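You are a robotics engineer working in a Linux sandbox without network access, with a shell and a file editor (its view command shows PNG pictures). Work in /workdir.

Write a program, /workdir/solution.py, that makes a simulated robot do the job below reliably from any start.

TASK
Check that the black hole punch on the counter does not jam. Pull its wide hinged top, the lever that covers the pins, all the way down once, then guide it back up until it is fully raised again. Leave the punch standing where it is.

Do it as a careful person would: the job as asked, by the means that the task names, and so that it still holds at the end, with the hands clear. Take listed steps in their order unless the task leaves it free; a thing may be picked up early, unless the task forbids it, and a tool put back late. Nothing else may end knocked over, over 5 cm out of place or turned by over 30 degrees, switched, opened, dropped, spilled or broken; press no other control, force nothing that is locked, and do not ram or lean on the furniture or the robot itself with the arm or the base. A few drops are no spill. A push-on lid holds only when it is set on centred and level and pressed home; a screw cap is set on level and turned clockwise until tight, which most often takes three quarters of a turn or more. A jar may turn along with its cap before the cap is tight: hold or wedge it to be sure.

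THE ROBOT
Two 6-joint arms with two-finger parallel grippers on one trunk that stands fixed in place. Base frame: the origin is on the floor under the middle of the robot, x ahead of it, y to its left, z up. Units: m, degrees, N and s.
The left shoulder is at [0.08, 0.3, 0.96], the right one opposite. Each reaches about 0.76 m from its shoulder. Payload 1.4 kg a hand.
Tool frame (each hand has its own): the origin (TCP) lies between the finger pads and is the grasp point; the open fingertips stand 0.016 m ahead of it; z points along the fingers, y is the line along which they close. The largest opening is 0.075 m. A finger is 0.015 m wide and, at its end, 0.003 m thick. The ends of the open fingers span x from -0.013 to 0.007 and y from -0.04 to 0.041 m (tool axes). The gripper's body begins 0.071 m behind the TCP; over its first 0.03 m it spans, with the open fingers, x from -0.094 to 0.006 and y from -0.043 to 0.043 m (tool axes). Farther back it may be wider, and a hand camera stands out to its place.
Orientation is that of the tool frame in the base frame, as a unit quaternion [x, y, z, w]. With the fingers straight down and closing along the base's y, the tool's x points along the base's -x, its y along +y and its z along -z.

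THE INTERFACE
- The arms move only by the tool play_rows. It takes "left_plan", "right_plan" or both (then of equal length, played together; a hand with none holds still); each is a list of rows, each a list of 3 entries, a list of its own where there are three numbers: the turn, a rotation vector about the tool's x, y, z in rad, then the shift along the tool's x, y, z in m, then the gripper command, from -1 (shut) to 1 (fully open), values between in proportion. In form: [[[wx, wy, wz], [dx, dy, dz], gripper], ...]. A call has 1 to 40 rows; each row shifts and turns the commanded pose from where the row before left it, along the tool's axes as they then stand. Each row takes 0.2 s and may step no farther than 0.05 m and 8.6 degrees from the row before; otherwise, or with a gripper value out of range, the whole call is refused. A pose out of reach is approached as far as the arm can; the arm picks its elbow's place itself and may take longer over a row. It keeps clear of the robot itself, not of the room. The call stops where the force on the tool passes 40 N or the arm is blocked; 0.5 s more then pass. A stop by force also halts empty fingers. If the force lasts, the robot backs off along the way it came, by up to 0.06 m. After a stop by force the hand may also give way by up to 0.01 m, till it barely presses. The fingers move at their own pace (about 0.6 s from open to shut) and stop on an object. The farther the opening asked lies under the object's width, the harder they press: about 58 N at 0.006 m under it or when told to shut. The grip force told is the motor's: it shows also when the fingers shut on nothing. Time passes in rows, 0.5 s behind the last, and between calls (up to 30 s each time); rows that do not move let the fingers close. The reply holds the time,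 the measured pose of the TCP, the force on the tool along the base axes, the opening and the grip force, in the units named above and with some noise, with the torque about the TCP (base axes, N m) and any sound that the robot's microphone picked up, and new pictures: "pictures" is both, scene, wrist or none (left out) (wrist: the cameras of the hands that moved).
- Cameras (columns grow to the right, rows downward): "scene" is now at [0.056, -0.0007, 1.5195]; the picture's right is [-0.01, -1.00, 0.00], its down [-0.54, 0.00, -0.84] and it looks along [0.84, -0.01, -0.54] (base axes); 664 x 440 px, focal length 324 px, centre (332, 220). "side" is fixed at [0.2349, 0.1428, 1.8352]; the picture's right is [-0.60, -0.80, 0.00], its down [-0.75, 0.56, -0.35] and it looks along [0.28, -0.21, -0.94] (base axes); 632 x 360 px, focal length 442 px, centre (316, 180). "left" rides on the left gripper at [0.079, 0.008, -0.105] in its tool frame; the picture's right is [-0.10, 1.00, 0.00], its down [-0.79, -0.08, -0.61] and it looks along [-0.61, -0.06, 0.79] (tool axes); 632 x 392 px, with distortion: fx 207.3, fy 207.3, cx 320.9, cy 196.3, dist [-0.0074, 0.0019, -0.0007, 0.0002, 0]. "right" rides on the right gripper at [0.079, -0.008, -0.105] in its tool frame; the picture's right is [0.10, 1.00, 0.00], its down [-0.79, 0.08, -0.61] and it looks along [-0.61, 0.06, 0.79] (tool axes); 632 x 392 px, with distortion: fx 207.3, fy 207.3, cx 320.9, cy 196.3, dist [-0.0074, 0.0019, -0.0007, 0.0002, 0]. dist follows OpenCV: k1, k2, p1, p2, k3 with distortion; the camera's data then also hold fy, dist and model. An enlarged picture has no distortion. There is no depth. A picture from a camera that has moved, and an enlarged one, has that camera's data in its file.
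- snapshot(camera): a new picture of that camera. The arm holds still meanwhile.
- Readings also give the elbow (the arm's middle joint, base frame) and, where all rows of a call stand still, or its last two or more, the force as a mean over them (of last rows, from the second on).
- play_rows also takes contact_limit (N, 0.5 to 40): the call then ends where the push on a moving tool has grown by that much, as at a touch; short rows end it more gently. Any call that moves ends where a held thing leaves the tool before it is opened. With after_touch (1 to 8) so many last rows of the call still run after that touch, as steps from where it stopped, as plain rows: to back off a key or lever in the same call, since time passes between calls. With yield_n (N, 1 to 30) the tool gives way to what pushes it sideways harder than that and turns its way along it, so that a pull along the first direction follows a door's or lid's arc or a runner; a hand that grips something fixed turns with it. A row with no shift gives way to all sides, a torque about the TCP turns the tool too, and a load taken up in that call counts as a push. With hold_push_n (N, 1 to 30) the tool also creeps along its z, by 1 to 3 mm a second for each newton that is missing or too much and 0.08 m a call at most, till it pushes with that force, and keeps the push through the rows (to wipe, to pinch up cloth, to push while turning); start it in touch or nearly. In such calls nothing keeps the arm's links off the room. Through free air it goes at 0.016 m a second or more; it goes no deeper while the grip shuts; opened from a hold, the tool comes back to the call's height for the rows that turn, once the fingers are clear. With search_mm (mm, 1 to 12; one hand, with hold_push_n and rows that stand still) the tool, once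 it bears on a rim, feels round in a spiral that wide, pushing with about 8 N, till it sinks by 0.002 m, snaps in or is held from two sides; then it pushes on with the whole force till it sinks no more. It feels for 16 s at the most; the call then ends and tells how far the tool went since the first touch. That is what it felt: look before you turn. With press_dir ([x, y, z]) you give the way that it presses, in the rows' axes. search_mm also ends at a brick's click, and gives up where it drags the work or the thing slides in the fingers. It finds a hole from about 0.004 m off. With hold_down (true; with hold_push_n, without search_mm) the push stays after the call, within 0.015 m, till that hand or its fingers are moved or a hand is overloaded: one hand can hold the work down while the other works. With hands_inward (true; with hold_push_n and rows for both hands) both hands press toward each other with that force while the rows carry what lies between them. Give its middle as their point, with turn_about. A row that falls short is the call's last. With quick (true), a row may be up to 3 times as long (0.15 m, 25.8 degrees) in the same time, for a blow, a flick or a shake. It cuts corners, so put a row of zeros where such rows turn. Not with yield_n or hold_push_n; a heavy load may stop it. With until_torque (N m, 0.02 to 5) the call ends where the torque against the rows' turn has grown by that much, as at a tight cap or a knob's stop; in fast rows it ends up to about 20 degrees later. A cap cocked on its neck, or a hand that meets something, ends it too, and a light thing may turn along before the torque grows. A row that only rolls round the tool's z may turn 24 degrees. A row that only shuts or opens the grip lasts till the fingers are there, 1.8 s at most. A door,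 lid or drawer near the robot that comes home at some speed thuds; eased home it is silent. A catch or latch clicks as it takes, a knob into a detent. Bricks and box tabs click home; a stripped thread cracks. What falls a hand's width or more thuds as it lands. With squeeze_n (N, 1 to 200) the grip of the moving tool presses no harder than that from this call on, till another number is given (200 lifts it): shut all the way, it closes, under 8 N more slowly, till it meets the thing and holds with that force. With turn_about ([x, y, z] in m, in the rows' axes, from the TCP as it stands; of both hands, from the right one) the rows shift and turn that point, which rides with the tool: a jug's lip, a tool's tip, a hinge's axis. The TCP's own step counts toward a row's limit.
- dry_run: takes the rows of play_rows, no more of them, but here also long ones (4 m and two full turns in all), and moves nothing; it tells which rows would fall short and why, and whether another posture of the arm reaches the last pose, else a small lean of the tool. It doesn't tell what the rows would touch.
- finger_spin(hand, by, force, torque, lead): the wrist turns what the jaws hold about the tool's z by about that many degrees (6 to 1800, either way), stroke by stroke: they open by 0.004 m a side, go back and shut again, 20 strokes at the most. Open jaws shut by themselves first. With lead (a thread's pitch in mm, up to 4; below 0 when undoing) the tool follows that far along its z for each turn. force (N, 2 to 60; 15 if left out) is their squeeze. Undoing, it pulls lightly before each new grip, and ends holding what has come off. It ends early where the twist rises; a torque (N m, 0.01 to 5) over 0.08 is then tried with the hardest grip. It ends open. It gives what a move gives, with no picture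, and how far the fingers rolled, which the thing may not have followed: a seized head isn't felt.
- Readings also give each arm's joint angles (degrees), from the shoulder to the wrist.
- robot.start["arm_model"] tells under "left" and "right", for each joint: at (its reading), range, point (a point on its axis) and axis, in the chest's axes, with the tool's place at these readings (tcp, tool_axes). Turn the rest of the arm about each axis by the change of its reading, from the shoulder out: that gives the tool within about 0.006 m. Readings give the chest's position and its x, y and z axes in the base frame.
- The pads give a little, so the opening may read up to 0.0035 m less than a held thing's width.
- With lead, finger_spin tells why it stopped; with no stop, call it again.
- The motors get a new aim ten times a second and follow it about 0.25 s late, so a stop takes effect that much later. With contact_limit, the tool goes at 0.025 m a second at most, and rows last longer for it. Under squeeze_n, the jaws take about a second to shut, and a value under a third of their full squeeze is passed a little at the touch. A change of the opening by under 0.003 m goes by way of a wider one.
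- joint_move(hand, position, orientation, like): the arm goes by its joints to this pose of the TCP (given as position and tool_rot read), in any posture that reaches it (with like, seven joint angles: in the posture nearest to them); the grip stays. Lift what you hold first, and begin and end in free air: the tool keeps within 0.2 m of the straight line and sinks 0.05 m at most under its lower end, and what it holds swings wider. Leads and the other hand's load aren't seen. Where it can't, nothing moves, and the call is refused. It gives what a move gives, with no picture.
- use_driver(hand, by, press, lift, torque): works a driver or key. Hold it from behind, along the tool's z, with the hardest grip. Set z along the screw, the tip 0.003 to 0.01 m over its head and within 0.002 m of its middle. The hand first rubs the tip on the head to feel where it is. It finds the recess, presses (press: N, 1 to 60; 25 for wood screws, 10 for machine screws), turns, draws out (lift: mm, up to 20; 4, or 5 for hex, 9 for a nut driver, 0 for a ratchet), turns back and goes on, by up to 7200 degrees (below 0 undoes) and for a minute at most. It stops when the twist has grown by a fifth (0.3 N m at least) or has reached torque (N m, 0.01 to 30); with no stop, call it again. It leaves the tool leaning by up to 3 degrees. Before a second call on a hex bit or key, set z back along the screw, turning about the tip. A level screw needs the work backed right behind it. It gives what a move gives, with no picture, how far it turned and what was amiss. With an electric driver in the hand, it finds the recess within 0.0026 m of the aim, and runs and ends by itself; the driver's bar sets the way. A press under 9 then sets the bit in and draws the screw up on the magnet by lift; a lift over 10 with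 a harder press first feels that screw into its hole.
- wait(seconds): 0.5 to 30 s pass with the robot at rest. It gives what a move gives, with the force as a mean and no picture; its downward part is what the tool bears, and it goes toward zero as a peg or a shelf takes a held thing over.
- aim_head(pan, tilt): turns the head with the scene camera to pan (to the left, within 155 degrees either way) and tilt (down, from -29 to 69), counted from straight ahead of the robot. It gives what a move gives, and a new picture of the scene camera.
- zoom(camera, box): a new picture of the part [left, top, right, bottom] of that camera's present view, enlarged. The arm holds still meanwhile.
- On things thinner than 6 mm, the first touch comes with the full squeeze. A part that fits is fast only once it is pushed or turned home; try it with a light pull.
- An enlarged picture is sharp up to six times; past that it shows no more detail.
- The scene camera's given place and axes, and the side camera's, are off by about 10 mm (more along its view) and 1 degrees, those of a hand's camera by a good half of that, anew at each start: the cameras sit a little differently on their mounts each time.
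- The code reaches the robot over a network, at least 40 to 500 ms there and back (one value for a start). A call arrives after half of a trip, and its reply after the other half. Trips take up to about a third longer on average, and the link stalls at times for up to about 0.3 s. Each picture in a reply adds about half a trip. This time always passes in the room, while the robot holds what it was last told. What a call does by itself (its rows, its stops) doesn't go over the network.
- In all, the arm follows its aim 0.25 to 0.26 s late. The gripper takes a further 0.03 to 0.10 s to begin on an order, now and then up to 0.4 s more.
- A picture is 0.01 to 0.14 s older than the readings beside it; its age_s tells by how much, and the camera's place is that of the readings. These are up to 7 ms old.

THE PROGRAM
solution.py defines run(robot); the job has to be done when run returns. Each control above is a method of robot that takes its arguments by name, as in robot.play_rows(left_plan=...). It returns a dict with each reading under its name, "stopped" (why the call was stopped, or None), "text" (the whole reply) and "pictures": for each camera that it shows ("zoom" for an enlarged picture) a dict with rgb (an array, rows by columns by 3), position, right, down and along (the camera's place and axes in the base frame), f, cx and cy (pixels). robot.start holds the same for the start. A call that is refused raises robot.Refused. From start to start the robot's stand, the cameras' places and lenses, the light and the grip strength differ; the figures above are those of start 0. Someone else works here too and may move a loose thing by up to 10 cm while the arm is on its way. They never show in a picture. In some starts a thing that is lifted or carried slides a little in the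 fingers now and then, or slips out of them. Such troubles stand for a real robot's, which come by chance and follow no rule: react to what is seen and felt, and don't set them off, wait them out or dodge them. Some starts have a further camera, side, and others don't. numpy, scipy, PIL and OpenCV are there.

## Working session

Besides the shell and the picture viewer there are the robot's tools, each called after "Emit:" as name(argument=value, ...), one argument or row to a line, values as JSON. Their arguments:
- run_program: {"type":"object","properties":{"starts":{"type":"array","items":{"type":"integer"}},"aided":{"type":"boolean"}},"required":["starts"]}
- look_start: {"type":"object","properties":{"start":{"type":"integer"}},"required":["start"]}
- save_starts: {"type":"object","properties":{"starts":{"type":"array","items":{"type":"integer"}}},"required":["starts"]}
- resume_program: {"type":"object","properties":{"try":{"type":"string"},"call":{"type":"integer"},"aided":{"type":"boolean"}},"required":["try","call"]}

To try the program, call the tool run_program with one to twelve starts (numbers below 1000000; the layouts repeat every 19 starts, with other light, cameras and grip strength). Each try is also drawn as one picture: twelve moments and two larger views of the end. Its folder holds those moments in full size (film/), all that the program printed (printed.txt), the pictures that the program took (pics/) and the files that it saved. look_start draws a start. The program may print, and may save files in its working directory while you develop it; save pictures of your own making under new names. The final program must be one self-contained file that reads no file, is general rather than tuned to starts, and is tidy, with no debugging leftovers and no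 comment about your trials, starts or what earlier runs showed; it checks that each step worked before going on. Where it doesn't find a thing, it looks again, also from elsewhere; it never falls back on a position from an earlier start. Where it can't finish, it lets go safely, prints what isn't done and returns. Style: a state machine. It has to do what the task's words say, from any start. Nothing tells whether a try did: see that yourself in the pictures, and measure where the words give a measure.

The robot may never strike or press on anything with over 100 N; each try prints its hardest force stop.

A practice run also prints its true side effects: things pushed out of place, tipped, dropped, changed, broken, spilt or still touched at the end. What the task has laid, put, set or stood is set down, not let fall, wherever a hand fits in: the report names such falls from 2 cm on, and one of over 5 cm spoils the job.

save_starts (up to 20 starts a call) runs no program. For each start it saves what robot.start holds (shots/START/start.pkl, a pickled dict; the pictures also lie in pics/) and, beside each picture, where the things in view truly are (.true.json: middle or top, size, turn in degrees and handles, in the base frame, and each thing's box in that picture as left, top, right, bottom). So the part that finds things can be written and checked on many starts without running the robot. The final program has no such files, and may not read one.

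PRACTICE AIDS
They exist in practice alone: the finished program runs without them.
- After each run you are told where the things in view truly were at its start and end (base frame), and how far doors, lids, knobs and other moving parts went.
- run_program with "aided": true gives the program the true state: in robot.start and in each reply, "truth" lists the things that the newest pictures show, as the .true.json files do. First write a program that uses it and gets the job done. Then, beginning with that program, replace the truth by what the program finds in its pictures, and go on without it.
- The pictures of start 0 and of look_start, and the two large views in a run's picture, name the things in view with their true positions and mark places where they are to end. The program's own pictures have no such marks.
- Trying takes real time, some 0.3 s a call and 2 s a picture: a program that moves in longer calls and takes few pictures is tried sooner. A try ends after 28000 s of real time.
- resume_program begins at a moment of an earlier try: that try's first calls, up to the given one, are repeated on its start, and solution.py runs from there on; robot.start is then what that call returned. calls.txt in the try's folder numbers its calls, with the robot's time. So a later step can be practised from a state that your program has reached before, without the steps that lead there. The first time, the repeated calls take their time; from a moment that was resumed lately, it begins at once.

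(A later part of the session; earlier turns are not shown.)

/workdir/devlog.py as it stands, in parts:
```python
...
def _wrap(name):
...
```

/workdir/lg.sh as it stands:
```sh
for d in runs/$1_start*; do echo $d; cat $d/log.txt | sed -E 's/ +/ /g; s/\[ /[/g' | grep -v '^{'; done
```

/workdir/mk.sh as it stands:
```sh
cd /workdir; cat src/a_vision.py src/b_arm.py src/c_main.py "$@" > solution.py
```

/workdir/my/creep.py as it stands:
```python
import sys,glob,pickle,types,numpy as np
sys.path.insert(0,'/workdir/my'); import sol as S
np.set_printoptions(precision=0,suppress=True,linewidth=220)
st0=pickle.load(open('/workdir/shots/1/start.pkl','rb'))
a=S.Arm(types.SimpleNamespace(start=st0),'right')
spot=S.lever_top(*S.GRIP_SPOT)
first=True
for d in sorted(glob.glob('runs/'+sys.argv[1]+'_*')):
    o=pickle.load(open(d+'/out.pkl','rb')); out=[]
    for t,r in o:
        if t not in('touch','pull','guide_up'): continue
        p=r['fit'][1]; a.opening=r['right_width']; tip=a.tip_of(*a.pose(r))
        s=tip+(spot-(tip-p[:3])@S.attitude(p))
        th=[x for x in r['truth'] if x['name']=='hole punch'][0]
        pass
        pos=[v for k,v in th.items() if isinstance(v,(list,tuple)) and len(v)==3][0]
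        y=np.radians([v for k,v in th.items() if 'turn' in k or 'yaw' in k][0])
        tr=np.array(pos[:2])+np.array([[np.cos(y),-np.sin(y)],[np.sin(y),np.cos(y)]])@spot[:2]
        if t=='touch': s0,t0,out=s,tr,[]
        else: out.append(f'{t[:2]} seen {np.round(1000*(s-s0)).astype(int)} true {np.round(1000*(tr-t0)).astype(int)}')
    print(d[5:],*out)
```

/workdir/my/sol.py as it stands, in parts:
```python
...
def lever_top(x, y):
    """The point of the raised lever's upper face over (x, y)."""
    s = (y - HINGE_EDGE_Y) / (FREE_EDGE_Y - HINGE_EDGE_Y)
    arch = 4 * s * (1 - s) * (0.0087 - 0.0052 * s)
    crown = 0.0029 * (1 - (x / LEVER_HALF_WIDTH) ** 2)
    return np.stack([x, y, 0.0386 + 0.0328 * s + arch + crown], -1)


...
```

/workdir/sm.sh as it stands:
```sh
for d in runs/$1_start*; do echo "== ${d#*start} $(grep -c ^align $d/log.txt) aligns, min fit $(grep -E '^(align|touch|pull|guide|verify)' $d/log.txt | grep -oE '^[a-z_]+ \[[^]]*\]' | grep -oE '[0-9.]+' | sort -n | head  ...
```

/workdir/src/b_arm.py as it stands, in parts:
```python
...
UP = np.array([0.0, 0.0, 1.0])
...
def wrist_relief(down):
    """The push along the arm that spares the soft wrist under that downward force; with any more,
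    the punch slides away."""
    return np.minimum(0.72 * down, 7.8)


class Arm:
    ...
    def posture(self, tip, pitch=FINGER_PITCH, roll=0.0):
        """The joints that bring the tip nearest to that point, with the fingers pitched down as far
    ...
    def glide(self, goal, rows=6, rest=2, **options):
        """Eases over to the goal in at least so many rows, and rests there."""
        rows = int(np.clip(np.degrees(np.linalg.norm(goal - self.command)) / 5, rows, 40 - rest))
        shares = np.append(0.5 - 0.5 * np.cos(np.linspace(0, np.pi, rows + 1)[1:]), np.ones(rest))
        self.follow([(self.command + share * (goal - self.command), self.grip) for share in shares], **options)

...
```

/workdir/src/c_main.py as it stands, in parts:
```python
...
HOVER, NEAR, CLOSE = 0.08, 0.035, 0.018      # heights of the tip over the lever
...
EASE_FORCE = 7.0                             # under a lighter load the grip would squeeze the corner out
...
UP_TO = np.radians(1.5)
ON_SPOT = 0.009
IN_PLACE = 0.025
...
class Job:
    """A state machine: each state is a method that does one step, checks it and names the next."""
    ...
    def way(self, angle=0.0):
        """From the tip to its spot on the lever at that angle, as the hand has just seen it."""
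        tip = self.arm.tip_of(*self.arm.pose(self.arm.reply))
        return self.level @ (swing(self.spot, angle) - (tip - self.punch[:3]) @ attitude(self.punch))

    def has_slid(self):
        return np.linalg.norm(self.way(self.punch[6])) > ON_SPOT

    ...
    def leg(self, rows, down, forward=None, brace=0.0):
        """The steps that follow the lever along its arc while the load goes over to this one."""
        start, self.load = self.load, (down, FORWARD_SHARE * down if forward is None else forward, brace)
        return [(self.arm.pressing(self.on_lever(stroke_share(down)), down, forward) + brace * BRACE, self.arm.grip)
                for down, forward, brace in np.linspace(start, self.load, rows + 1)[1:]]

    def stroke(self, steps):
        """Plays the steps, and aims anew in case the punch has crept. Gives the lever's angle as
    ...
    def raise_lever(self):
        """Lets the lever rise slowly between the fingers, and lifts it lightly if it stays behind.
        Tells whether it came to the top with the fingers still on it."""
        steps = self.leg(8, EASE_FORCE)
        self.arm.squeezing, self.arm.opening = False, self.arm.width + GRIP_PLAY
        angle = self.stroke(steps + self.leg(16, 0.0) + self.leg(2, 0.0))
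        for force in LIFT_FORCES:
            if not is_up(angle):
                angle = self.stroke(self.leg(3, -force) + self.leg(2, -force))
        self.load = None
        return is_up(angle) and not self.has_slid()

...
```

Emit:
run_program(
  starts=[2002,2010,2011,1027,13,2,10],
  aided=true,
)

```text
start 2002: the program ran to its end; ended at 54 s after 15 calls; force stops 0; side effects: none; picture: runs/042_start2002/film.png
truly, at the start (base frame, m): hole punch lever middle [0.72, 0.02, 0.968], turned to -0.0 degrees (shut 0.0, open 16.0); kitchen scale tare button middle [0.672, -0.275, 0.929], slid to -0.0 (shut 0.0, open 0.002); marker pen middle [0.698, 0.38, 0.919], turned -20.0 degrees; button middle [0.698, -0.5, 0.912], turned 0.0 degrees; kitchen scale middle [0.758, -0.22, 0.919], turned -90.0 degrees; hole punch middle [0.72, 0.03, 0.929], turned 0.0 degrees; wire handle middle [0.82, 0.228, 0.935], turned to 0.0 degrees (shut 0.0, open 155.0); clip jaw middle [0.834, 0.246, 0.935], turned to -0.0 degrees (shut 0.0, open 38.0)
truly, at the end (base frame, m): hole punch lever middle [0.721, 0.021, 0.968], turned to -0.0 degrees (shut 0.0, open 16.0); kitchen scale tare button middle [0.672, -0.275, 0.929], slid to -0.0 (shut 0.0, open 0.002); marker pen middle [0.698, 0.38, 0.919], turned -20.0 degrees; button middle [0.698, -0.5, 0.912], turned 0.0 degrees; kitchen scale middle [0.758, -0.22, 0.919], turned -90.0 degrees; hole punch middle [0.722, 0.031, 0.929], turned 0.0 degrees; wire handle middle [0.82, 0.228, 0.935], turned to 0.0 degrees (shut 0.0, open 155.0); clip jaw middle [0.834, 0.246, 0.935], turned to -0.0 degrees (shut 0.0, open 38.0)
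truly, parts that move: hole punch lever turns from 0 (shut) to 16 (open) degrees: -0 at the start, -0 to 16 on the way, -0 at the end; kitchen scale tare button slides from 0 (shut) to 2 (open) mm: -0 at the start, -0 to -0 on the way, -0 at the end; wire handle turns from 0 (shut) to 155 (open) degrees: 0 at the start, 0 to 0 on the way, 0 at the end; clip jaw turns from 0 (shut) to 38 (open) degrees: -0 at the start, -0 to -0 on the way, -0 at the end; wire handle turns from 0 (shut) to 155 (open) degrees: 0 at the start, 0 to 0 on the way, 0 at the end; wire handle turns from 0 (shut) to 155 (open) degrees: 0 at the start, 0 to 0 on the way, 0 at the end
The lever went all the way down and is fully raised again: the punch does not jam.

start 2010: the program ran to its end; ended at 49 s after 17 calls; force stops 0; side effects: none; picture: runs/042_start2010/film.png
truly, at the start (base frame, m): hole punch lever middle [0.67, 0.02, 0.968], turned to -0.0 degrees (shut 0.0, open 16.0); kitchen scale tare button middle [0.622, -0.275, 0.929], slid to -0.0 (shut 0.0, open 0.002); marker pen middle [0.648, 0.38, 0.919], turned -20.0 degrees; button middle [0.648, -0.5, 0.912], turned 0.0 degrees; kitchen scale middle [0.708, -0.22, 0.919], turned -90.0 degrees; hole punch middle [0.67, 0.03, 0.929], turned 0.0 degrees; wire handle middle [0.77, 0.228, 0.935], turned to 0.0 degrees (shut 0.0, open 155.0); clip jaw middle [0.784, 0.246, 0.935], turned to -0.0 degrees (shut 0.0, open 38.0); binder clip middle [0.791, 0.244, 0.935], turned 80.0 degrees; top right counter drawer middle [0.774, -0.443, 0.778], slid to 0.0 (shut 0.0, open 0.475); wire handle middle [0.805, 0.222, 0.935], turned to 0.0 degrees (shut 0.0, open 155.0); backing card middle [0.678,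 0.63, 0.91], turned -85.0 degrees; thread spool middle [0.668, -0.65, 0.931], turned 0.0 degrees; small bowl middle [0.818, -0.44, 0.945], turned 0.0 degrees; right counter cupboard door middle [0.577, 0.148, 0.51], turned to 0.0 degrees (shut 0.0, open 94.0)
truly, at the end (base frame, m): hole punch lever middle [0.671, 0.02, 0.968], turned to -0.0 degrees (shut 0.0, open 16.0); kitchen scale tare button middle [0.622, -0.275, 0.929], slid to -0.0 (shut 0.0, open 0.002); marker pen middle [0.648, 0.38, 0.919], turned -20.0 degrees; kitchen scale middle [0.708, -0.22, 0.919], turned -90.0 degrees; button middle [0.648, -0.5, 0.912], turned 0.0 degrees; hole punch middle [0.671, 0.031, 0.929], turned 0.0 degrees; wire handle middle [0.77, 0.228, 0.935], turned to 0.0 degrees (shut 0.0, open 155.0); clip jaw middle [0.784, 0.246, 0.935], turned to -0.0 degrees (shut 0.0, open 38.0); binder clip middle [0.791, 0.244, 0.935], turned 80.0 degrees; wire handle middle [0.805, 0.222, 0.935], turned to 0.0 degrees (shut 0.0, open 155.0); backing card middle [0.678, 0.63, 0.91], turned -85.0 degrees; right counter cupboard door middle [0.577, 0.148, 0.51], turned to 0.0 degrees (shut 0.0, open 94.0); small bowl middle [0.818, -0.44, 0.945], turned 0.0 degrees
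truly, parts that move: hole punch lever turns from 0 (shut) to 16 (open) degrees: -0 at the start, -0 to 16 on the way, -0 at the end; kitchen scale tare button slides from 0 (shut) to 2 (open) mm: -0 at the start, -0 to -0 on the way, -0 at the end; wire handle turns from 0 (shut) to 155 (open) degrees: 0 at the start, 0 to 0 on the way, 0 at the end; clip jaw turns from 0 (shut) to 38 (open) degrees: -0 at the start, -0 to -0 on the way, -0 at the end; top right counter drawer slides from 0 (shut) to 475 (open) mm: 0 at the start, 0 to 0 on the way, 0 at the end; wire handle turns from 0 (shut) to 155 (open) degrees: 0 at the start, 0 to 0 on the way, 0 at the end; right counter cupboard door turns from 0 (shut) to 94 (open) degrees: 0 at the start, 0 to 0 on the way, 0 at the end
The lever went all the way down and is fully raised again: the punch does not jam.

start 2011: the program ran to its end; ended at 48 s after 15 calls; force stops 0; side effects: none; picture: runs/042_start2011/film.png
truly, at the start (base frame, m): hole punch lever middle [0.72, 0.02, 0.968], turned to -0.0 degrees (shut 0.0, open 16.0); kitchen scale tare button middle [0.672, -0.275, 0.929], slid to -0.0 (shut 0.0, open 0.002); marker pen middle [0.698, 0.38, 0.919], turned -20.0 degrees; button middle [0.698, -0.5, 0.912], turned 0.0 degrees; kitchen scale middle [0.758, -0.22, 0.919], turned -90.0 degrees; hole punch middle [0.72, 0.03, 0.929], turned 0.0 degrees; wire handle middle [0.82, 0.228, 0.935], turned to 0.0 degrees (shut 0.0, open 155.0); clip jaw middle [0.834, 0.246, 0.935], turned to -0.0 degrees (shut 0.0, open 38.0)
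truly, at the end (base frame, m): hole punch lever middle [0.725, 0.023, 0.968], turned to -0.0 degrees (shut 0.0, open 16.0); kitchen scale tare button middle [0.672, -0.275, 0.929], slid to -0.0 (shut 0.0, open 0.002); marker pen middle [0.698, 0.38, 0.919], turned -20.0 degrees; button middle [0.698, -0.5, 0.912], turned 0.0 degrees; kitchen scale middle [0.758, -0.22, 0.919], turned -90.0 degrees; hole punch middle [0.725, 0.034, 0.929], turned 0.0 degrees; wire handle middle [0.82, 0.228, 0.935], turned to 0.0 degrees (shut 0.0, open 155.0); clip jaw middle [0.834, 0.246, 0.935], turned to -0.0 degrees (shut 0.0, open 38.0)
truly, parts that move: hole punch lever turns from 0 (shut) to 16 (open) degrees: -0 at the start, -0 to 14.9 on the way, -0 at the end; kitchen scale tare button slides from 0 (shut) to 2 (open) mm: -0 at the start, -0 to -0 on the way, -0 at the end; wire handle turns from 0 (shut) to 155 (open) degrees: 0 at the start, 0 to 0 on the way, 0 at the end; clip jaw turns from 0 (shut) to 38 (open) degrees: -0 at the start, -0 to -0 on the way, -0 at the end; wire handle turns from 0 (shut) to 155 (open) degrees: 0 at the start, 0 to 0 on the way, 0 at the end; wire handle turns from 0 (shut) to 155 (open) degrees: 0 at the start, 0 to 0 on the way, 0 at the end
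The lever went all the way down and is fully raised again: the punch does not jam.

start 1027: the program ran to its end; ended at 46 s after 15 calls; force stops 0; side effects: none; picture: runs/042_start1027/film.png
truly, at the start (base frame, m): hole punch lever middle [0.72, 0.02, 0.968], turned to -0.0 degrees (shut 0.0, open 16.0); kitchen scale tare button middle [0.672, -0.275, 0.929], slid to -0.0 (shut 0.0, open 0.002); marker pen middle [0.698, 0.38, 0.919], turned -20.0 degrees; button middle [0.698, -0.5, 0.912], turned 0.0 degrees; kitchen scale middle [0.758, -0.22, 0.919], turned -90.0 degrees; hole punch middle [0.72, 0.03, 0.929], turned 0.0 degrees; wire handle middle [0.82, 0.228, 0.935], turned to 0.0 degrees (shut 0.0, open 155.0); clip jaw middle [0.834, 0.246, 0.935], turned to -0.0 degrees (shut 0.0, open 38.0)
truly, at the end (base frame, m): hole punch lever middle [0.721, 0.02, 0.968], turned to -0.0 degrees (shut 0.0, open 16.0); kitchen scale tare button middle [0.672, -0.275, 0.929], slid to -0.0 (shut 0.0, open 0.002); marker pen middle [0.698, 0.38, 0.919], turned -20.0 degrees; button middle [0.698, -0.5, 0.912], turned 0.0 degrees; kitchen scale middle [0.758, -0.22, 0.919], turned -90.0 degrees; hole punch middle [0.721, 0.031, 0.929], turned 0.0 degrees; wire handle middle [0.82, 0.228, 0.935], turned to 0.0 degrees (shut 0.0, open 155.0); clip jaw middle [0.834, 0.246, 0.935], turned to -0.0 degrees (shut 0.0, open 38.0)
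truly, parts that move: hole punch lever turns from 0 (shut) to 16 (open) degrees: -0 at the start, -0 to 16 on the way, -0 at the end; kitchen scale tare button slides from 0 (shut) to 2 (open) mm: -0 at the start, -0 to -0 on the way, -0 at the end; wire handle turns from 0 (shut) to 155 (open) degrees: 0 at the start, 0 to 0 on the way, 0 at the end; clip jaw turns from 0 (shut) to 38 (open) degrees: -0 at the start, -0 to -0 on the way, -0 at the end; wire handle turns from 0 (shut) to 155 (open) degrees: 0 at the start, 0 to 0 on the way, 0 at the end; wire handle turns from 0 (shut) to 155 (open) degrees: 0 at the start, 0 to 0 on the way, 0 at the end
The lever went all the way down and is fully raised again: the punch does not jam.

start 13: the program ran to its end; ended at 51 s after 15 calls; force stops 0; side effects: none; picture: runs/042_start13/film.png
truly, at the start (base frame, m): hole punch lever middle [0.72, 0.02, 0.968], turned to -0.0 degrees (shut 0.0, open 16.0); marker pen middle [0.698, 0.38, 0.919], turned -20.0 degrees; button middle [0.698, -0.5, 0.912], turned 0.0 degrees; kitchen scale middle [0.758, -0.22, 0.919], turned -90.0 degrees; hole punch middle [0.72, 0.03, 0.929], turned 0.0 degrees; wire handle middle [0.82, 0.228, 0.935], turned to 0.0 degrees (shut 0.0, open 155.0); clip jaw middle [0.834, 0.246, 0.935], turned to -0.0 degrees (shut 0.0, open 38.0)
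truly, at the end (base frame, m): hole punch lever middle [0.728, 0.027, 0.968], turned to -0.0 degrees (shut 0.0, open 16.0); kitchen scale tare button middle [0.672, -0.275, 0.929], slid to -0.0 (shut 0.0, open 0.002); marker pen middle [0.698, 0.38, 0.919], turned -20.0 degrees; button middle [0.698, -0.5, 0.912], turned 0.0 degrees; kitchen scale middle [0.758, -0.22, 0.919], turned -90.0 degrees; hole punch middle [0.728, 0.037, 0.929], turned -1.0 degrees; wire handle middle [0.82, 0.228, 0.935], turned to 0.0 degrees (shut 0.0, open 155.0); clip jaw middle [0.834, 0.246, 0.935], turned to -0.0 degrees (shut 0.0, open 38.0)
truly, parts that move: hole punch lever turns from 0 (shut) to 16 (open) degrees: -0 at the start, -0 to 14.7 on the way, -0 at the end; wire handle turns from 0 (shut) to 155 (open) degrees: 0 at the start, 0 to 0 on the way, 0 at the end; clip jaw turns from 0 (shut) to 38 (open) degrees: -0 at the start, -0 to -0 on the way, -0 at the end; wire handle turns from 0 (shut) to 155 (open) degrees: 0 at the start, 0 to 0 on the way, 0 at the end; wire handle turns from 0 (shut) to 155 (open) degrees: 0 at the start, 0 to 0 on the way, 0 at the end; kitchen scale tare button slides from 0 (shut) to 2 (open) mm: -0 at the start, -0 to -0 on the way, -0 at the end
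The lever went all the way down and is fully raised again: the punch does not jam.

start 2: the program ran to its end; ended at 45 s after 15 calls; force stops 0; side effects: none; picture: runs/042_start2/film.png
truly, at the start (base frame, m): hole punch lever middle [0.67, -0.03, 0.968], turned to -0.0 degrees (shut 0.0, open 16.0); kitchen scale tare button middle [0.622, -0.325, 0.929], slid to -0.0 (shut 0.0, open 0.002); marker pen middle [0.648, 0.33, 0.919], turned -20.0 degrees; kitchen scale middle [0.708, -0.27, 0.919], turned -90.0 degrees; button middle [0.648, -0.55, 0.912], turned 0.0 degrees; wire handle middle [0.77, 0.178, 0.935], turned to 0.0 degrees (shut 0.0, open 155.0); backing card middle [0.678, 0.58, 0.91], turned -85.0 degrees; hole punch middle [0.67, -0.02, 0.929], turned 0.0 degrees; clip jaw middle [0.784, 0.196, 0.935], turned to -0.0 degrees (shut 0.0, open 38.0); binder clip middle [0.791, 0.194, 0.935], turned 80.0 degrees; wire handle middle [0.805, 0.172, 0.935], turned to 0.0 degrees (shut 0.0, open 155.0); top right counter drawer middle [0.774, -0.493, 0.778], slid to 0.0 (shut 0.0, open 0.475)
truly, at the end (base frame, m): hole punch lever middle [0.672, -0.029, 0.968], turned to -0.0 degrees (shut 0.0, open 16.0); kitchen scale tare button middle [0.622, -0.325, 0.929], slid to -0.0 (shut 0.0, open 0.002); marker pen middle [0.648, 0.33, 0.919], turned -20.0 degrees; kitchen scale middle [0.708, -0.27, 0.919], turned -90.0 degrees; button middle [0.648, -0.55, 0.912], turned 0.0 degrees; wire handle middle [0.77, 0.178, 0.935], turned to 0.0 degrees (shut 0.0, open 155.0); backing card middle [0.678, 0.58, 0.91], turned -85.0 degrees; clip jaw middle [0.784, 0.196, 0.935], turned to -0.0 degrees (shut 0.0, open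 38.0); hole punch middle [0.672, -0.019, 0.929], turned 0.0 degrees; binder clip middle [0.791, 0.194, 0.935], turned 80.0 degrees; wire handle middle [0.805, 0.172, 0.935], turned to 0.0 degrees (shut 0.0, open 155.0)
truly, parts that move: hole punch lever turns from 0 (shut) to 16 (open) degrees: -0 at the start, -0 to 16 on the way, -0 at the end; kitchen scale tare button slides from 0 (shut) to 2 (open) mm: -0 at the start, -0 to -0 on the way, -0 at the end; wire handle turns from 0 (shut) to 155 (open) degrees: 0 at the start, 0 to 0 on the way, 0 at the end; clip jaw turns from 0 (shut) to 38 (open) degrees: -0 at the start, -0 to -0 on the way, -0 at the end; wire handle turns from 0 (shut) to 155 (open) degrees: 0 at the start, 0 to 0 on the way, 0 at the end; top right counter drawer slides from 0 (shut) to 475 (open) mm: 0 at the start, 0 to 0 on the way, 0 at the end
The lever went all the way down and is fully raised again: the punch does not jam.

start 10: the program ran to its end; ended at 51 s after 17 calls; force stops 0; side effects: none; picture: runs/042_start10/film.png
truly, at the start (base frame, m): hole punch lever middle [0.72, 0.02, 0.968], turned to -0.0 degrees (shut 0.0, open 16.0); kitchen scale tare button middle [0.672, -0.275, 0.929], slid to -0.0 (shut 0.0, open 0.002); marker pen middle [0.698, 0.38, 0.919], turned -20.0 degrees; button middle [0.698, -0.5, 0.912], turned 0.0 degrees; kitchen scale middle [0.758, -0.22, 0.919], turned -90.0 degrees; hole punch middle [0.72, 0.03, 0.929], turned 0.0 degrees; wire handle middle [0.82, 0.228, 0.935], turned to 0.0 degrees (shut 0.0, open 155.0); clip jaw middle [0.834, 0.246, 0.935], turned to -0.0 degrees (shut 0.0, open 38.0)
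truly, at the end (base frame, m): hole punch lever middle [0.727, 0.024, 0.968], turned to -0.0 degrees (shut 0.0, open 16.0); kitchen scale tare button middle [0.672, -0.275, 0.929], slid to -0.0 (shut 0.0, open 0.002); marker pen middle [0.698, 0.38, 0.919], turned -20.0 degrees; kitchen scale middle [0.758, -0.22, 0.919], turned -90.0 degrees; button middle [0.698, -0.5, 0.912], turned 0.0 degrees; hole punch middle [0.727, 0.034, 0.929], turned -1.0 degrees; wire handle middle [0.82, 0.228, 0.935], turned to 0.0 degrees (shut 0.0, open 155.0); clip jaw middle [0.834, 0.246, 0.935], turned to -0.0 degrees (shut 0.0, open 38.0)
truly, parts that move: hole punch lever turns from 0 (shut) to 16 (open) degrees: -0 at the start, -0 to 15.4 on the way, -0 at the end; kitchen scale tare button slides from 0 (shut) to 2 (open) mm: -0 at the start, -0 to -0 on the way, -0 at the end; wire handle turns from 0 (shut) to 155 (open) degrees: 0 at the start, 0 to 0 on the way, 0 at the end; clip jaw turns from 0 (shut) to 38 (open) degrees: -0 at the start, -0 to -0 on the way, -0 at the end; wire handle turns from 0 (shut) to 155 (open) degrees: 0 at the start, 0 to 0 on the way, 0 at the end; wire handle turns from 0 (shut) to 155 (open) degrees: 0 at the start, 0 to 0 on the way, 0 at the end
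The lever went all the way down and is fully raised again: the punch does not jam.
```

```bash
cd /workdir && bash sm.sh 042 | cut -c1-600; sed -i "s#glob.glob('runs/03\[457\]_\*')#glob.glob('runs/'+sys.argv[1]+'_*')#; s/if first: print(th); first=False/pass/" my/creep.py; python my/creep.py 042
```

```text
== 10 3 aligns, min fit 0.92, zoom 0.99
x -39.0 touch [1. 3. 4.5] seen -0.3 -0.0  tilt [-0.6 3.5 -0.9] dz -17  touch [0.4 -2.5 5.2] seen -0.3 0.0  tilt [-0.6 3.4 -0.9] dz -17  grip w 0.0179 pull seen 15.4 15.4 F10.1 Fm 12.2 ex 38 pos 87 w 0.0211 THUD slip [1.8 -5.2 3.3]  guide_up seen -0.3 -0.0  w 0.0272 slip [-0.7 -5.9 4.7] 
== 1027 3 aligns, min fit 0.92, zoom 1.0
x -35.1 touch [-0.1 2.1 2.9] seen 0.7 0.9  tilt [0.8 -3.5 1.2] dz 20  grip w 0.0192 pull seen 15.8 16.0 F11.5 Fm 15.4 ex 39 pos 101 w 0.0204 THUD slip [-3.4 3.8 4.4]  guide_up seen -0.1 -0.0  w 0.0266 slip [-0.1 4. 3.5] 
== 13 3 aligns, min fit 0.95, zoom 1.0
x -39.0 touch [1.4 -1.9 4.7] seen -0.2 -0.0  tilt [0.5 2.4 -2.6] dz -17  grip w 0.0179 pull seen 16.2 14.7 F10.2 Fm 12.1 ex 38 pos 86 w 0.0194 THUD slip [0.7 -6.1 3. ]  guide_up seen -0.1 -0.0  w 0.0246 slip [-4.5 -4.7 5.3] 
== 2 3 aligns, min fit 0.92, zoom 0.99
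x -39.0 touch [0.1 -0.4 3.8] seen -0.2 -0.0  tilt [-0.9 3.7 -0.2] dz -17  grip w 0.018 pull seen 15.7 16.0 F11.5 Fm 13.6 ex 20 pos 74 w 0.0189 THUD slip [-1.7 -2.2 4.5]  guide_up seen -0.0 -0.0  w 0.0251 slip [4.6 -4.7 4.5] 
== 2002 3 aligns, min fit 0.95, zoom 1.0
x -36.1 touch [-1.6 -1.2 2.9] seen 0.9 0.5  tilt [0.8 -2.1 1.3] dz 11  grip w 0.0209 pull seen 15.8 16.0 F11.5 Fm 17.6 ex 29 pos 100 w 0.0206 THUD slip [-2.6 1.8 5.4]  guide_up seen 0.5 -0.0  w 0.027 slip [3.4 2.1 3.6] 
== 2010 3 aligns, min fit 0.93, zoom 1.0
x -39.0 touch [-2.8 2.9 4.4] seen -0.4 -0.0  tilt [-1.6 5.7 -1.9] dz -28  touch [-0. 2.3 4.6] seen -0.4 -0.0  tilt [-1.6 5.7 -1.8] dz -28  grip w 0.0181 pull seen 15.7 16.0 F11.5 Fm 15.7 ex 19 pos 82 w 0.0185 THUD slip [-3.1 1.6 5.8]  guide_up seen -0.3 -0.0  w 0.0244 slip [1.1 1.6 4.7] 
== 2011 3 aligns, min fit 0.95, zoom 1.0
x -39.0 touch [0.9 -1.8 3.1] seen -0.1 -0.0  tilt [-1.4 3.6 1.5] dz -11  grip w 0.0176 pull seen 14.7 14.9 F10.2 Fm 18.5 ex 12 pos 86 w 0.0197 THUD slip [1.2 -3.9 2.3]  guide_up seen -0.0 -0.0  w 0.0253 slip [1.2 -5.3 3.8] 
042_start10 pu seen [ 2  2 -1] true [2 3] gu seen [6 8 1] true [6 5]
042_start1027 pu seen [ 2  0 -7] true [1 1] gu seen [ 2 -1  2] true [1 1]
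042_start13 pu seen [ 1  5 -2] true [3 5] gu seen [9 9 1] true [7 8]
042_start2 pu seen [-1 -1 -3] true [1 0] gu seen [1 4 1] true [2 1]
042_start2002 pu seen [ 2 -1 -8] true [1 1] gu seen [1 0 2] true [2 1]
042_start2010 pu seen [-2  0 -1] true [1 0] gu seen [1 2 1] true [1 1]
042_start2011 pu seen [ 2  0 -5] true [3 2] gu seen [5 5 1] true [5 4]
```

```bash
cd /workdir && cat > hook3.py <<'EOF'

_p0=Job.pull
def _pull(self):
    n=_p0(self)
    for _ in range(9):
        F=self.load[0]+0.35
        self.stroke(self.leg(3,13.5,7.8)+self.leg(2,13.5,7.8)+self.leg(3,F,wrist_relief(F),1.0))
    return n
Job.pull=_pull;_wrap('pull')
EOF
bash mk.sh devlog.py hook3.py
```

```text
(no output)
```

Emit:
run_program(
  starts=[10,13,2011,1020,4],
  aided=true,
)

```text
start 10: the program ran to its end; ended at 51 s after 19 calls; force stops 0; side effects: none; picture: runs/043_start10/film.png
truly, at the start (base frame, m): hole punch lever middle [0.72, 0.02, 0.968], turned to -0.0 degrees (shut 0.0, open 16.0); kitchen scale tare button middle [0.672, -0.275, 0.929], slid to -0.0 (shut 0.0, open 0.002); marker pen middle [0.698, 0.38, 0.919], turned -20.0 degrees; button middle [0.698, -0.5, 0.912], turned 0.0 degrees; kitchen scale middle [0.758, -0.22, 0.919], turned -90.0 degrees; hole punch middle [0.72, 0.03, 0.929], turned 0.0 degrees; wire handle middle [0.82, 0.228, 0.935], turned to 0.0 degrees (shut 0.0, open 155.0); clip jaw middle [0.834, 0.246, 0.935], turned to -0.0 degrees (shut 0.0, open 38.0)
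truly, at the end (base frame, m): hole punch lever middle [0.745, 0.03, 0.968], turned to -0.0 degrees (shut 0.0, open 16.0); kitchen scale tare button middle [0.672, -0.275, 0.929], slid to -0.0 (shut 0.0, open 0.002); marker pen middle [0.698, 0.38, 0.919], turned -20.0 degrees; kitchen scale middle [0.758, -0.22, 0.919], turned -90.0 degrees; button middle [0.698, -0.5, 0.912], turned 0.0 degrees; wire handle middle [0.82, 0.228, 0.935], turned to 0.0 degrees (shut 0.0, open 155.0); hole punch middle [0.747, 0.04, 0.929], turned -11.0 degrees; clip jaw middle [0.834, 0.246, 0.935], turned to -0.0 degrees (shut 0.0, open 38.0)
truly, parts that move: hole punch lever turns from 0 (shut) to 16 (open) degrees: -0 at the start, -0 to 16 on the way, -0 at the end; kitchen scale tare button slides from 0 (shut) to 2 (open) mm: -0 at the start, -0 to -0 on the way, -0 at the end; wire handle turns from 0 (shut) to 155 (open) degrees: 0 at the start, 0 to 0 on the way, 0 at the end; clip jaw turns from 0 (shut) to 38 (open) degrees: -0 at the start, -0 to -0 on the way, -0 at the end; wire handle turns from 0 (shut) to 155 (open) degrees: 0 at the start, 0 to 0 on the way, 0 at the end; wire handle turns from 0 (shut) to 155 (open) degrees: 0 at the start, 0 to 0 on the way, 0 at the end
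Not finished: the punch has not stayed in its place. Not done: guiding it all the way back up.

start 13: the program ran to its end; ended at 61 s after 20 calls; force stops 0; side effects: none; picture: runs/043_start13/film.png
truly, at the start (base frame, m): hole punch lever middle [0.72, 0.02, 0.968], turned to -0.0 degrees (shut 0.0, open 16.0); marker pen middle [0.698, 0.38, 0.919], turned -20.0 degrees; button middle [0.698, -0.5, 0.912], turned 0.0 degrees; kitchen scale middle [0.758, -0.22, 0.919], turned -90.0 degrees; hole punch middle [0.72, 0.03, 0.929], turned 0.0 degrees; wire handle middle [0.82, 0.228, 0.935], turned to 0.0 degrees (shut 0.0, open 155.0); clip jaw middle [0.834, 0.246, 0.935], turned to -0.0 degrees (shut 0.0, open 38.0)
truly, at the end (base frame, m): hole punch lever middle [0.741, 0.029, 0.968], turned to -0.0 degrees (shut 0.0, open 16.0); kitchen scale tare button middle [0.672, -0.275, 0.929], slid to -0.0 (shut 0.0, open 0.002); marker pen middle [0.698, 0.38, 0.919], turned -20.0 degrees; kitchen scale middle [0.758, -0.22, 0.919], turned -90.0 degrees; button middle [0.698, -0.5, 0.912], turned 0.0 degrees; hole punch middle [0.742, 0.039, 0.929], turned -4.0 degrees; wire handle middle [0.82, 0.228, 0.935], turned to 0.0 degrees (shut 0.0, open 155.0); clip jaw middle [0.834, 0.246, 0.935], turned to -0.0 degrees (shut 0.0, open 38.0)
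truly, parts that move: hole punch lever turns from 0 (shut) to 16 (open) degrees: -0 at the start, -0 to 16 on the way, -0 at the end; wire handle turns from 0 (shut) to 155 (open) degrees: 0 at the start, 0 to 0 on the way, 0 at the end; clip jaw turns from 0 (shut) to 38 (open) degrees: -0 at the start, -0 to -0 on the way, -0 at the end; wire handle turns from 0 (shut) to 155 (open) degrees: 0 at the start, 0 to 0 on the way, 0 at the end; wire handle turns from 0 (shut) to 155 (open) degrees: 0 at the start, 0 to 0 on the way, 0 at the end; kitchen scale tare button slides from 0 (shut) to 2 (open) mm: -0 at the start, -0 to -0 on the way, -0 at the end
Not finished: the lever is up again, but its spring raised it the last of the way. Not done: guiding it all the way back up.

start 2011: the program ran to its end; ended at 61 s after 22 calls; force stops 0; side effects: none; picture: runs/043_start2011/film.png
truly, at the start (base frame, m): hole punch lever middle [0.72, 0.02, 0.968], turned to -0.0 degrees (shut 0.0, open 16.0); kitchen scale tare button middle [0.672, -0.275, 0.929], slid to -0.0 (shut 0.0, open 0.002); marker pen middle [0.698, 0.38, 0.919], turned -20.0 degrees; button middle [0.698, -0.5, 0.912], turned 0.0 degrees; kitchen scale middle [0.758, -0.22, 0.919], turned -90.0 degrees; hole punch middle [0.72, 0.03, 0.929], turned 0.0 degrees; wire handle middle [0.82, 0.228, 0.935], turned to 0.0 degrees (shut 0.0, open 155.0); clip jaw middle [0.834, 0.246, 0.935], turned to -0.0 degrees (shut 0.0, open 38.0)
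truly, at the end (base frame, m): hole punch lever middle [0.738, 0.026, 0.968], turned to -0.0 degrees (shut 0.0, open 16.0); kitchen scale tare button middle [0.672, -0.275, 0.929], slid to -0.0 (shut 0.0, open 0.002); marker pen middle [0.698, 0.38, 0.919], turned -20.0 degrees; kitchen scale middle [0.758, -0.22, 0.919], turned -90.0 degrees; button middle [0.698, -0.5, 0.912], turned 0.0 degrees; hole punch middle [0.738, 0.036, 0.929], turned -2.0 degrees; wire handle middle [0.82, 0.228, 0.935], turned to 0.0 degrees (shut 0.0, open 155.0); clip jaw middle [0.834, 0.246, 0.935], turned to -0.0 degrees (shut 0.0, open 38.0)
truly, parts that move: hole punch lever turns from 0 (shut) to 16 (open) degrees: -0 at the start, -0 to 16 on the way, -0 at the end; kitchen scale tare button slides from 0 (shut) to 2 (open) mm: -0 at the start, -0 to -0 on the way, -0 at the end; wire handle turns from 0 (shut) to 155 (open) degrees: 0 at the start, 0 to 0 on the way, 0 at the end; clip jaw turns from 0 (shut) to 38 (open) degrees: -0 at the start, -0 to -0 on the way, -0 at the end; wire handle turns from 0 (shut) to 155 (open) degrees: 0 at the start, 0 to 0 on the way, 0 at the end; wire handle turns from 0 (shut) to 155 (open) degrees: 0 at the start, 0 to 0 on the way, 0 at the end
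Not finished: the lever is up again, but its spring raised it the last of the way. Not done: guiding it all the way back up.

start 1020: the program ran to its end; ended at 63 s after 22 calls; force stops 0; side effects: none; picture: runs/043_start1020/film.png
truly, at the start (base frame, m): hole punch lever middle [0.72, 0.02, 0.968], turned to -0.0 degrees (shut 0.0, open 16.0); kitchen scale tare button middle [0.672, -0.275, 0.929], slid to -0.0 (shut 0.0, open 0.002); marker pen middle [0.698, 0.38, 0.919], turned -20.0 degrees; button middle [0.698, -0.5, 0.912], turned 0.0 degrees; kitchen scale middle [0.758, -0.22, 0.919], turned -90.0 degrees; hole punch middle [0.72, 0.03, 0.929], turned 0.0 degrees; wire handle middle [0.82, 0.228, 0.935], turned to 0.0 degrees (shut 0.0, open 155.0); clip jaw middle [0.834, 0.246, 0.935], turned to -0.0 degrees (shut 0.0, open 38.0)
truly, at the end (base frame, m): hole punch lever middle [0.745, 0.031, 0.968], turned to -0.0 degrees (shut 0.0, open 16.0); kitchen scale tare button middle [0.672, -0.275, 0.929], slid to -0.0 (shut 0.0, open 0.002); marker pen middle [0.698, 0.38, 0.919], turned -20.0 degrees; kitchen scale middle [0.758, -0.22, 0.919], turned -90.0 degrees; button middle [0.698, -0.5, 0.912], turned 0.0 degrees; wire handle middle [0.82, 0.228, 0.935], turned to 0.0 degrees (shut 0.0, open 155.0); hole punch middle [0.746, 0.041, 0.929], turned -4.0 degrees; clip jaw middle [0.834, 0.246, 0.935], turned to -0.0 degrees (shut 0.0, open 38.0)
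truly, parts that move: hole punch lever turns from 0 (shut) to 16 (open) degrees: -0 at the start, -0 to 16 on the way, -0 at the end; kitchen scale tare button slides from 0 (shut) to 2 (open) mm: -0 at the start, -0 to -0 on the way, -0 at the end; wire handle turns from 0 (shut) to 155 (open) degrees: 0 at the start, 0 to 0 on the way, 0 at the end; clip jaw turns from 0 (shut) to 38 (open) degrees: -0 at the start, -0 to -0 on the way, -0 at the end; wire handle turns from 0 (shut) to 155 (open) degrees: 0 at the start, 0 to 0 on the way, 0 at the end; wire handle turns from 0 (shut) to 155 (open) degrees: 0 at the start, 0 to 0 on the way, 0 at the end
Not finished: the punch has not stayed in its place. Not done: guiding it all the way back up.

start 4: the program ran to its end; ended at 72 s after 27 calls; force stops 0; side effects: none; picture: runs/043_start4/film.png
truly, at the start (base frame, m): hole punch lever middle [0.72, 0.02, 0.968], turned to -0.0 degrees (shut 0.0, open 16.0); kitchen scale tare button middle [0.672, -0.275, 0.929], slid to -0.0 (shut 0.0, open 0.002); marker pen middle [0.698, 0.38, 0.919], turned -20.0 degrees; button middle [0.698, -0.5, 0.912], turned 0.0 degrees; kitchen scale middle [0.758, -0.22, 0.919], turned -90.0 degrees; hole punch middle [0.72, 0.03, 0.929], turned 0.0 degrees; wire handle middle [0.82, 0.228, 0.935], turned to 0.0 degrees (shut 0.0, open 155.0); clip jaw middle [0.834, 0.246, 0.935], turned to -0.0 degrees (shut 0.0, open 38.0)
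truly, at the end (base frame, m): hole punch lever middle [0.737, 0.022, 0.968], turned to -0.0 degrees (shut 0.0, open 16.0); kitchen scale tare button middle [0.672, -0.275, 0.929], slid to -0.0 (shut 0.0, open 0.002); marker pen middle [0.698, 0.38, 0.919], turned -20.0 degrees; button middle [0.698, -0.5, 0.912], turned 0.0 degrees; kitchen scale middle [0.758, -0.22, 0.919], turned -90.0 degrees; hole punch middle [0.738, 0.032, 0.929], turned -6.0 degrees; wire handle middle [0.82, 0.228, 0.935], turned to 0.0 degrees (shut 0.0, open 155.0); clip jaw middle [0.834, 0.246, 0.935], turned to -0.0 degrees (shut 0.0, open 38.0)
truly, parts that move: hole punch lever turns from 0 (shut) to 16 (open) degrees: -0 at the start, -0 to 16 on the way, -0 at the end; kitchen scale tare button slides from 0 (shut) to 2 (open) mm: -0 at the start, -0 to -0 on the way, -0 at the end; wire handle turns from 0 (shut) to 155 (open) degrees: 0 at the start, 0 to 0 on the way, 0 at the end; clip jaw turns from 0 (shut) to 38 (open) degrees: -0 at the start, -0 to -0 on the way, -0 at the end; wire handle turns from 0 (shut) to 155 (open) degrees: 0 at the start, 0 to 0 on the way, 0 at the end; wire handle turns from 0 (shut) to 155 (open) degrees: 0 at the start, 0 to 0 on the way, 0 at the end
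Not finished: the lever is up again, but its spring raised it the last of the way. Not done: guiding it all the way back up.
```

```bash
cd /workdir && bash lg.sh 043 | grep -E '^(runs|pull|!!|touch)' | sed -E 's/^pull \[[^]]*\] \[[^]]*\]//; s/^touch.*tilt/tilt/' | cut -c1-110
```

```text
runs/043_start10
tilt [-0.6 3.5 -0.8] dz -17 
 seen 17.1 16.0 F10.1 Fm 14.4 ex 30 pos 88 w 0.0198 THUD slip [-0. 1.8 5.4] 
 seen 16.3 15.6 F10.4 Fm 11.7 ex 45 pos 92 w 0.0198 slip [-0.5 2.1 5.7] 
 seen 16.2 15.9 F10.8 Fm 15.6 ex 34 pos 96 w 0.0195 slip [-0.8 3.1 5.1] 
!! pull Stopped stopped in row 8 (right hand): the arm was blocked; the commanded pose is now th
!! verify Unfinished the punch has not stayed in its place
runs/043_start1020
tilt [0.9 2.2 -3.3] dz -17 
 seen 15.9 15.7 F10.1 Fm 11.4 ex 39 pos 84 w 0.02 THUD slip [0.6 -3.6 3.8] 
 seen 15.9 15.9 F10.5 Fm 15.1 ex 26 pos 87 w 0.02 slip [0.9 -3.6 3.8] 
 seen 14.9 14.9 F10.8 Fm 13.9 ex 37 pos 92 w 0.02 slip [0.3 -3.9 3.7] 
 seen 15.0 15.9 F11.2 Fm 13.1 ex 45 pos 97 w 0.0198 slip [0.1 -3.6 3.3] 
 seen 15.2 16.0 F11.5 Fm 17.4 ex 33 pos 102 w 0.0196 slip [-0.1 -3.4 3.2] 
 seen 15.1 16.0 F11.9 Fm 15.6 ex 45 pos 108 w 0.0196 slip [-0.1 -3.5 3. ] 
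!! pull Stopped stopped in row 8 (right hand): the arm was blocked; the commanded pose is now th
!! verify Unfinished the punch has not stayed in its place
runs/043_start13
tilt [0.3 2.4 -2.7] dz -17 
 seen 16.9 15.6 F10.1 Fm 12.2 ex 36 pos 85 w 0.0189 THUD slip [0. -5.1 3.1] 
 seen 17.1 15.8 F10.4 Fm 17.2 ex 18 pos 87 w 0.0189 slip [-0.3 -4.9 3.5] 
 seen 17.0 15.7 F10.8 Fm 11.8 ex 44 pos 91 w 0.0187 slip [-0.5 -4.9 4.1] 
 seen 17.0 16.0 F11.1 Fm 16.9 ex 29 pos 97 w 0.0186 slip [-1.3 -4.6 4.6] 
!! pull Stopped stopped in row 8 (right hand): the arm was blocked; the commanded pose is now th
!! verify Unfinished the lever is up again, but its spring raised it the last of the way
runs/043_start2011
tilt [-1.5 3.6 1.5] dz -12 
 seen 15.3 15.1 F10.2 Fm 16.8 ex 18 pos 86 w 0.0193 THUD slip [0.5 -3.5 3.4] 
 seen 15.7 15.6 F10.5 Fm 18.5 ex 14 pos 88 w 0.0192 slip [0.6 -3.1 3.1] 
 seen 14.5 14.7 F10.9 Fm 12.6 ex 43 pos 93 w 0.0192 slip [0.4 -3. 3.2] 
 seen 15.4 16.0 F11.2 Fm 17.6 ex 26 pos 96 w 0.019 slip [0.3 -3. 2.4] 
 seen 15.4 16.0 F11.6 Fm 16.5 ex 35 pos 101 w 0.019 slip [0.2 -3. 2.4] 
 seen 15.4 16.0 F11.9 Fm 15.2 ex 44 pos 105 w 0.019 slip [0.2 -3. 2.4] 
!! pull Stopped stopped in row 8 (right hand): the arm was blocked; the commanded pose is now th
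!! verify Unfinished the lever is up again, but its spring raised it the last of the way
runs/043_start4
tilt [-1.6 -0.4 0.9] dz 3 
tilt [-1.5 -0.4 1.1] dz 3 
 seen 17.1 16.0 F11.1 Fm 12.5 ex 46 pos 95 w 0.021 THUD slip [-0.2 1.8 5.2] 
 seen 17.1 16.0 F11.4 Fm 15.7 ex 37 pos 100 w 0.021 slip [-0. 1.5 5.1] 
 seen 17.2 16.0 F11.8 Fm 14.8 ex 45 pos 104 w 0.021 slip [0.2 1.6 5.2] 
 seen 17.2 16.0 F12.1 Fm 18.5 ex 33 pos 107 w 0.021 slip [-0.3 1.7 4.8] 
 seen 17.2 16.0 F12.5 Fm 18.4 ex 38 pos 112 w 0.0213 slip [-0.2 1.9 4.9] 
 seen 17.2 16.0 F12.8 Fm 17.1 ex 47 pos 116 w 0.0213 slip [-0.1 1.6 4.8] 
 seen 17.2 16.0 F13.2 Fm 16.1 ex 55 pos 119 w 0.0213 slip [-0.2 1.5 5.2] 
 seen 17.2 16.0 F13.5 Fm 15.7 ex 61 pos 123 w 0.0213 slip [-0.1 1.6 5.1] 
 seen 17.2 16.0 F13.9 Fm 16.7 ex 60 pos 127 w 0.0213 slip [-0.1 1.7 5. ] 
!! pull Stopped stopped in row 8 (right hand): the arm was blocked; the commanded pose is now th
!! verify Unfinished the lever is up again, but its spring raised it the last of the way
```

```bash
cd /workdir && python - <<'EOF'
def rep(a,b):
    global s
    assert s.count(a)==1,(s.count(a),a)
    s=s.replace(a,b)
p='src/c_main.py'; s=open(p).read()
rep('ON_SPOT = 0.009','ON_SPOT = 0.011')
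rep('np.linalg.norm(self.way(self.punch[6])) > ON_SPOT','np.hypot(*self.way(self.punch[6])[:2]) > ON_SPOT')
rep('steps = self.leg(8, EASE_FORCE)','steps = self.leg(2, self.load[0]) + self.leg(6, min(self.load[0], EASE_FORCE))')
open(p,'w').write(s)
EOF
cat > hook3.py <<'EOF'

_cd=Job.choose_depth;_gr=Job.grip;_N=[0]
def _c(self):
    n=_cd(self)
    if _N[0]==0:
        self._true=self.spot;spot=lever_top(self.spot[0],-0.016)
        self.aim, self.spot = self.aim + self.level @ (spot - self.spot), spot
        self.arm.glide(self.arm.posture(self.aim+CLOSE*UP))
    return n
def _g2(self):
    n=_gr(self)
    if _N[0]==0:
        _N[0]=1;self.spot=self._true
    return n
Job.choose_depth=_c;Job.grip=_g2
EOF
bash mk.sh devlog.py hook3.py
```

```text
(no output)
```

Emit:
run_program(
  starts=[2010,2002],
  aided=true,
)

```text
start 2010: the program ran to its end; ended at 109 s after 40 calls; force stops 0; side effects: none; picture: runs/044_start2010/film.png
truly, at the start (base frame, m): hole punch lever middle [0.67, 0.02, 0.968], turned to -0.0 degrees (shut 0.0, open 16.0); kitchen scale tare button middle [0.622, -0.275, 0.929], slid to -0.0 (shut 0.0, open 0.002); marker pen middle [0.648, 0.38, 0.919], turned -20.0 degrees; button middle [0.648, -0.5, 0.912], turned 0.0 degrees; kitchen scale middle [0.708, -0.22, 0.919], turned -90.0 degrees; hole punch middle [0.67, 0.03, 0.929], turned 0.0 degrees; wire handle middle [0.77, 0.228, 0.935], turned to 0.0 degrees (shut 0.0, open 155.0); clip jaw middle [0.784, 0.246, 0.935], turned to -0.0 degrees (shut 0.0, open 38.0); binder clip middle [0.791, 0.244, 0.935], turned 80.0 degrees; top right counter drawer middle [0.774, -0.443, 0.778], slid to 0.0 (shut 0.0, open 0.475); wire handle middle [0.805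, 0.222, 0.935], turned to 0.0 degrees (shut 0.0, open 155.0); backing card middle [0.678, 0.63, 0.91], turned -85.0 degrees; thread spool middle [0.668, -0.65, 0.931], turned 0.0 degrees; small bowl middle [0.818, -0.44, 0.945], turned 0.0 degrees; right counter cupboard door middle [0.577, 0.148, 0.51], turned to 0.0 degrees (shut 0.0, open 94.0)
truly, at the end (base frame, m): hole punch lever middle [0.675, 0.024, 0.968], turned to -0.0 degrees (shut 0.0, open 16.0); kitchen scale tare button middle [0.622, -0.275, 0.929], slid to -0.0 (shut 0.0, open 0.002); marker pen middle [0.648, 0.38, 0.919], turned -20.0 degrees; kitchen scale middle [0.708, -0.22, 0.919], turned -90.0 degrees; button middle [0.648, -0.5, 0.912], turned 0.0 degrees; wire handle middle [0.77, 0.228, 0.935], turned to 0.0 degrees (shut 0.0, open 155.0); hole punch middle [0.676, 0.034, 0.929], turned -2.0 degrees; clip jaw middle [0.784, 0.246, 0.935], turned to -0.0 degrees (shut 0.0, open 38.0); binder clip middle [0.791, 0.244, 0.935], turned 80.0 degrees; wire handle middle [0.805, 0.222, 0.935], turned to 0.0 degrees (shut 0.0, open 155.0); backing card middle [0.678, 0.63, 0.91], turned -85.0 degrees; right counter cupboard door middle [0.577, 0.148, 0.51], turned to 0.0 degrees (shut 0.0, open 94.0)
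truly, parts that move: hole punch lever turns from 0 (shut) to 16 (open) degrees: -0 at the start, -0 to 16 on the way, -0 at the end; kitchen scale tare button slides from 0 (shut) to 2 (open) mm: -0 at the start, -0 to -0 on the way, -0 at the end; wire handle turns from 0 (shut) to 155 (open) degrees: 0 at the start, 0 to 0 on the way, 0 at the end; clip jaw turns from 0 (shut) to 38 (open) degrees: -0 at the start, -0 to -0 on the way, -0 at the end; top right counter drawer slides from 0 (shut) to 475 (open) mm: 0 at the start, 0 to 0 on the way, 0 at the end; wire handle turns from 0 (shut) to 155 (open) degrees: 0 at the start, 0 to 0 on the way, 0 at the end; right counter cupboard door turns from 0 (shut) to 94 (open) degrees: 0 at the start, 0 to 0 on the way, 0 at the end
The lever went all the way down and is fully raised again: the punch does not jam.

start 2002: the program ran to its end; ended at 118 s after 35 calls; force stops 0; side effects: none; picture: runs/044_start2002/film.png
truly, at the start (base frame, m): hole punch lever middle [0.72, 0.02, 0.968], turned to -0.0 degrees (shut 0.0, open 16.0); kitchen scale tare button middle [0.672, -0.275, 0.929], slid to -0.0 (shut 0.0, open 0.002); marker pen middle [0.698, 0.38, 0.919], turned -20.0 degrees; button middle [0.698, -0.5, 0.912], turned 0.0 degrees; kitchen scale middle [0.758, -0.22, 0.919], turned -90.0 degrees; hole punch middle [0.72, 0.03, 0.929], turned 0.0 degrees; wire handle middle [0.82, 0.228, 0.935], turned to 0.0 degrees (shut 0.0, open 155.0); clip jaw middle [0.834, 0.246, 0.935], turned to -0.0 degrees (shut 0.0, open 38.0)
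truly, at the end (base frame, m): hole punch lever middle [0.721, 0.02, 0.968], turned to -0.0 degrees (shut 0.0, open 16.0); kitchen scale tare button middle [0.672, -0.275, 0.929], slid to -0.0 (shut 0.0, open 0.002); marker pen middle [0.698, 0.38, 0.919], turned -20.0 degrees; button middle [0.698, -0.5, 0.912], turned 0.0 degrees; kitchen scale middle [0.758, -0.22, 0.919], turned -90.0 degrees; hole punch middle [0.722, 0.031, 0.929], turned 0.0 degrees; wire handle middle [0.82, 0.228, 0.935], turned to 0.0 degrees (shut 0.0, open 155.0); clip jaw middle [0.834, 0.246, 0.935], turned to -0.0 degrees (shut 0.0, open 38.0)
truly, parts that move: hole punch lever turns from 0 (shut) to 16 (open) degrees: -0 at the start, -0 to 16 on the way, -0 at the end; kitchen scale tare button slides from 0 (shut) to 2 (open) mm: -0 at the start, -0 to -0 on the way, -0 at the end; wire handle turns from 0 (shut) to 155 (open) degrees: 0 at the start, 0 to 0 on the way, 0 at the end; clip jaw turns from 0 (shut) to 38 (open) degrees: -0 at the start, -0 to -0 on the way, -0 at the end; wire handle turns from 0 (shut) to 155 (open) degrees: 0 at the start, 0 to 0 on the way, 0 at the end; wire handle turns from 0 (shut) to 155 (open) degrees: 0 at the start, 0 to 0 on the way, 0 at the end
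The lever went all the way down and is fully raised again: the punch does not jam.
```

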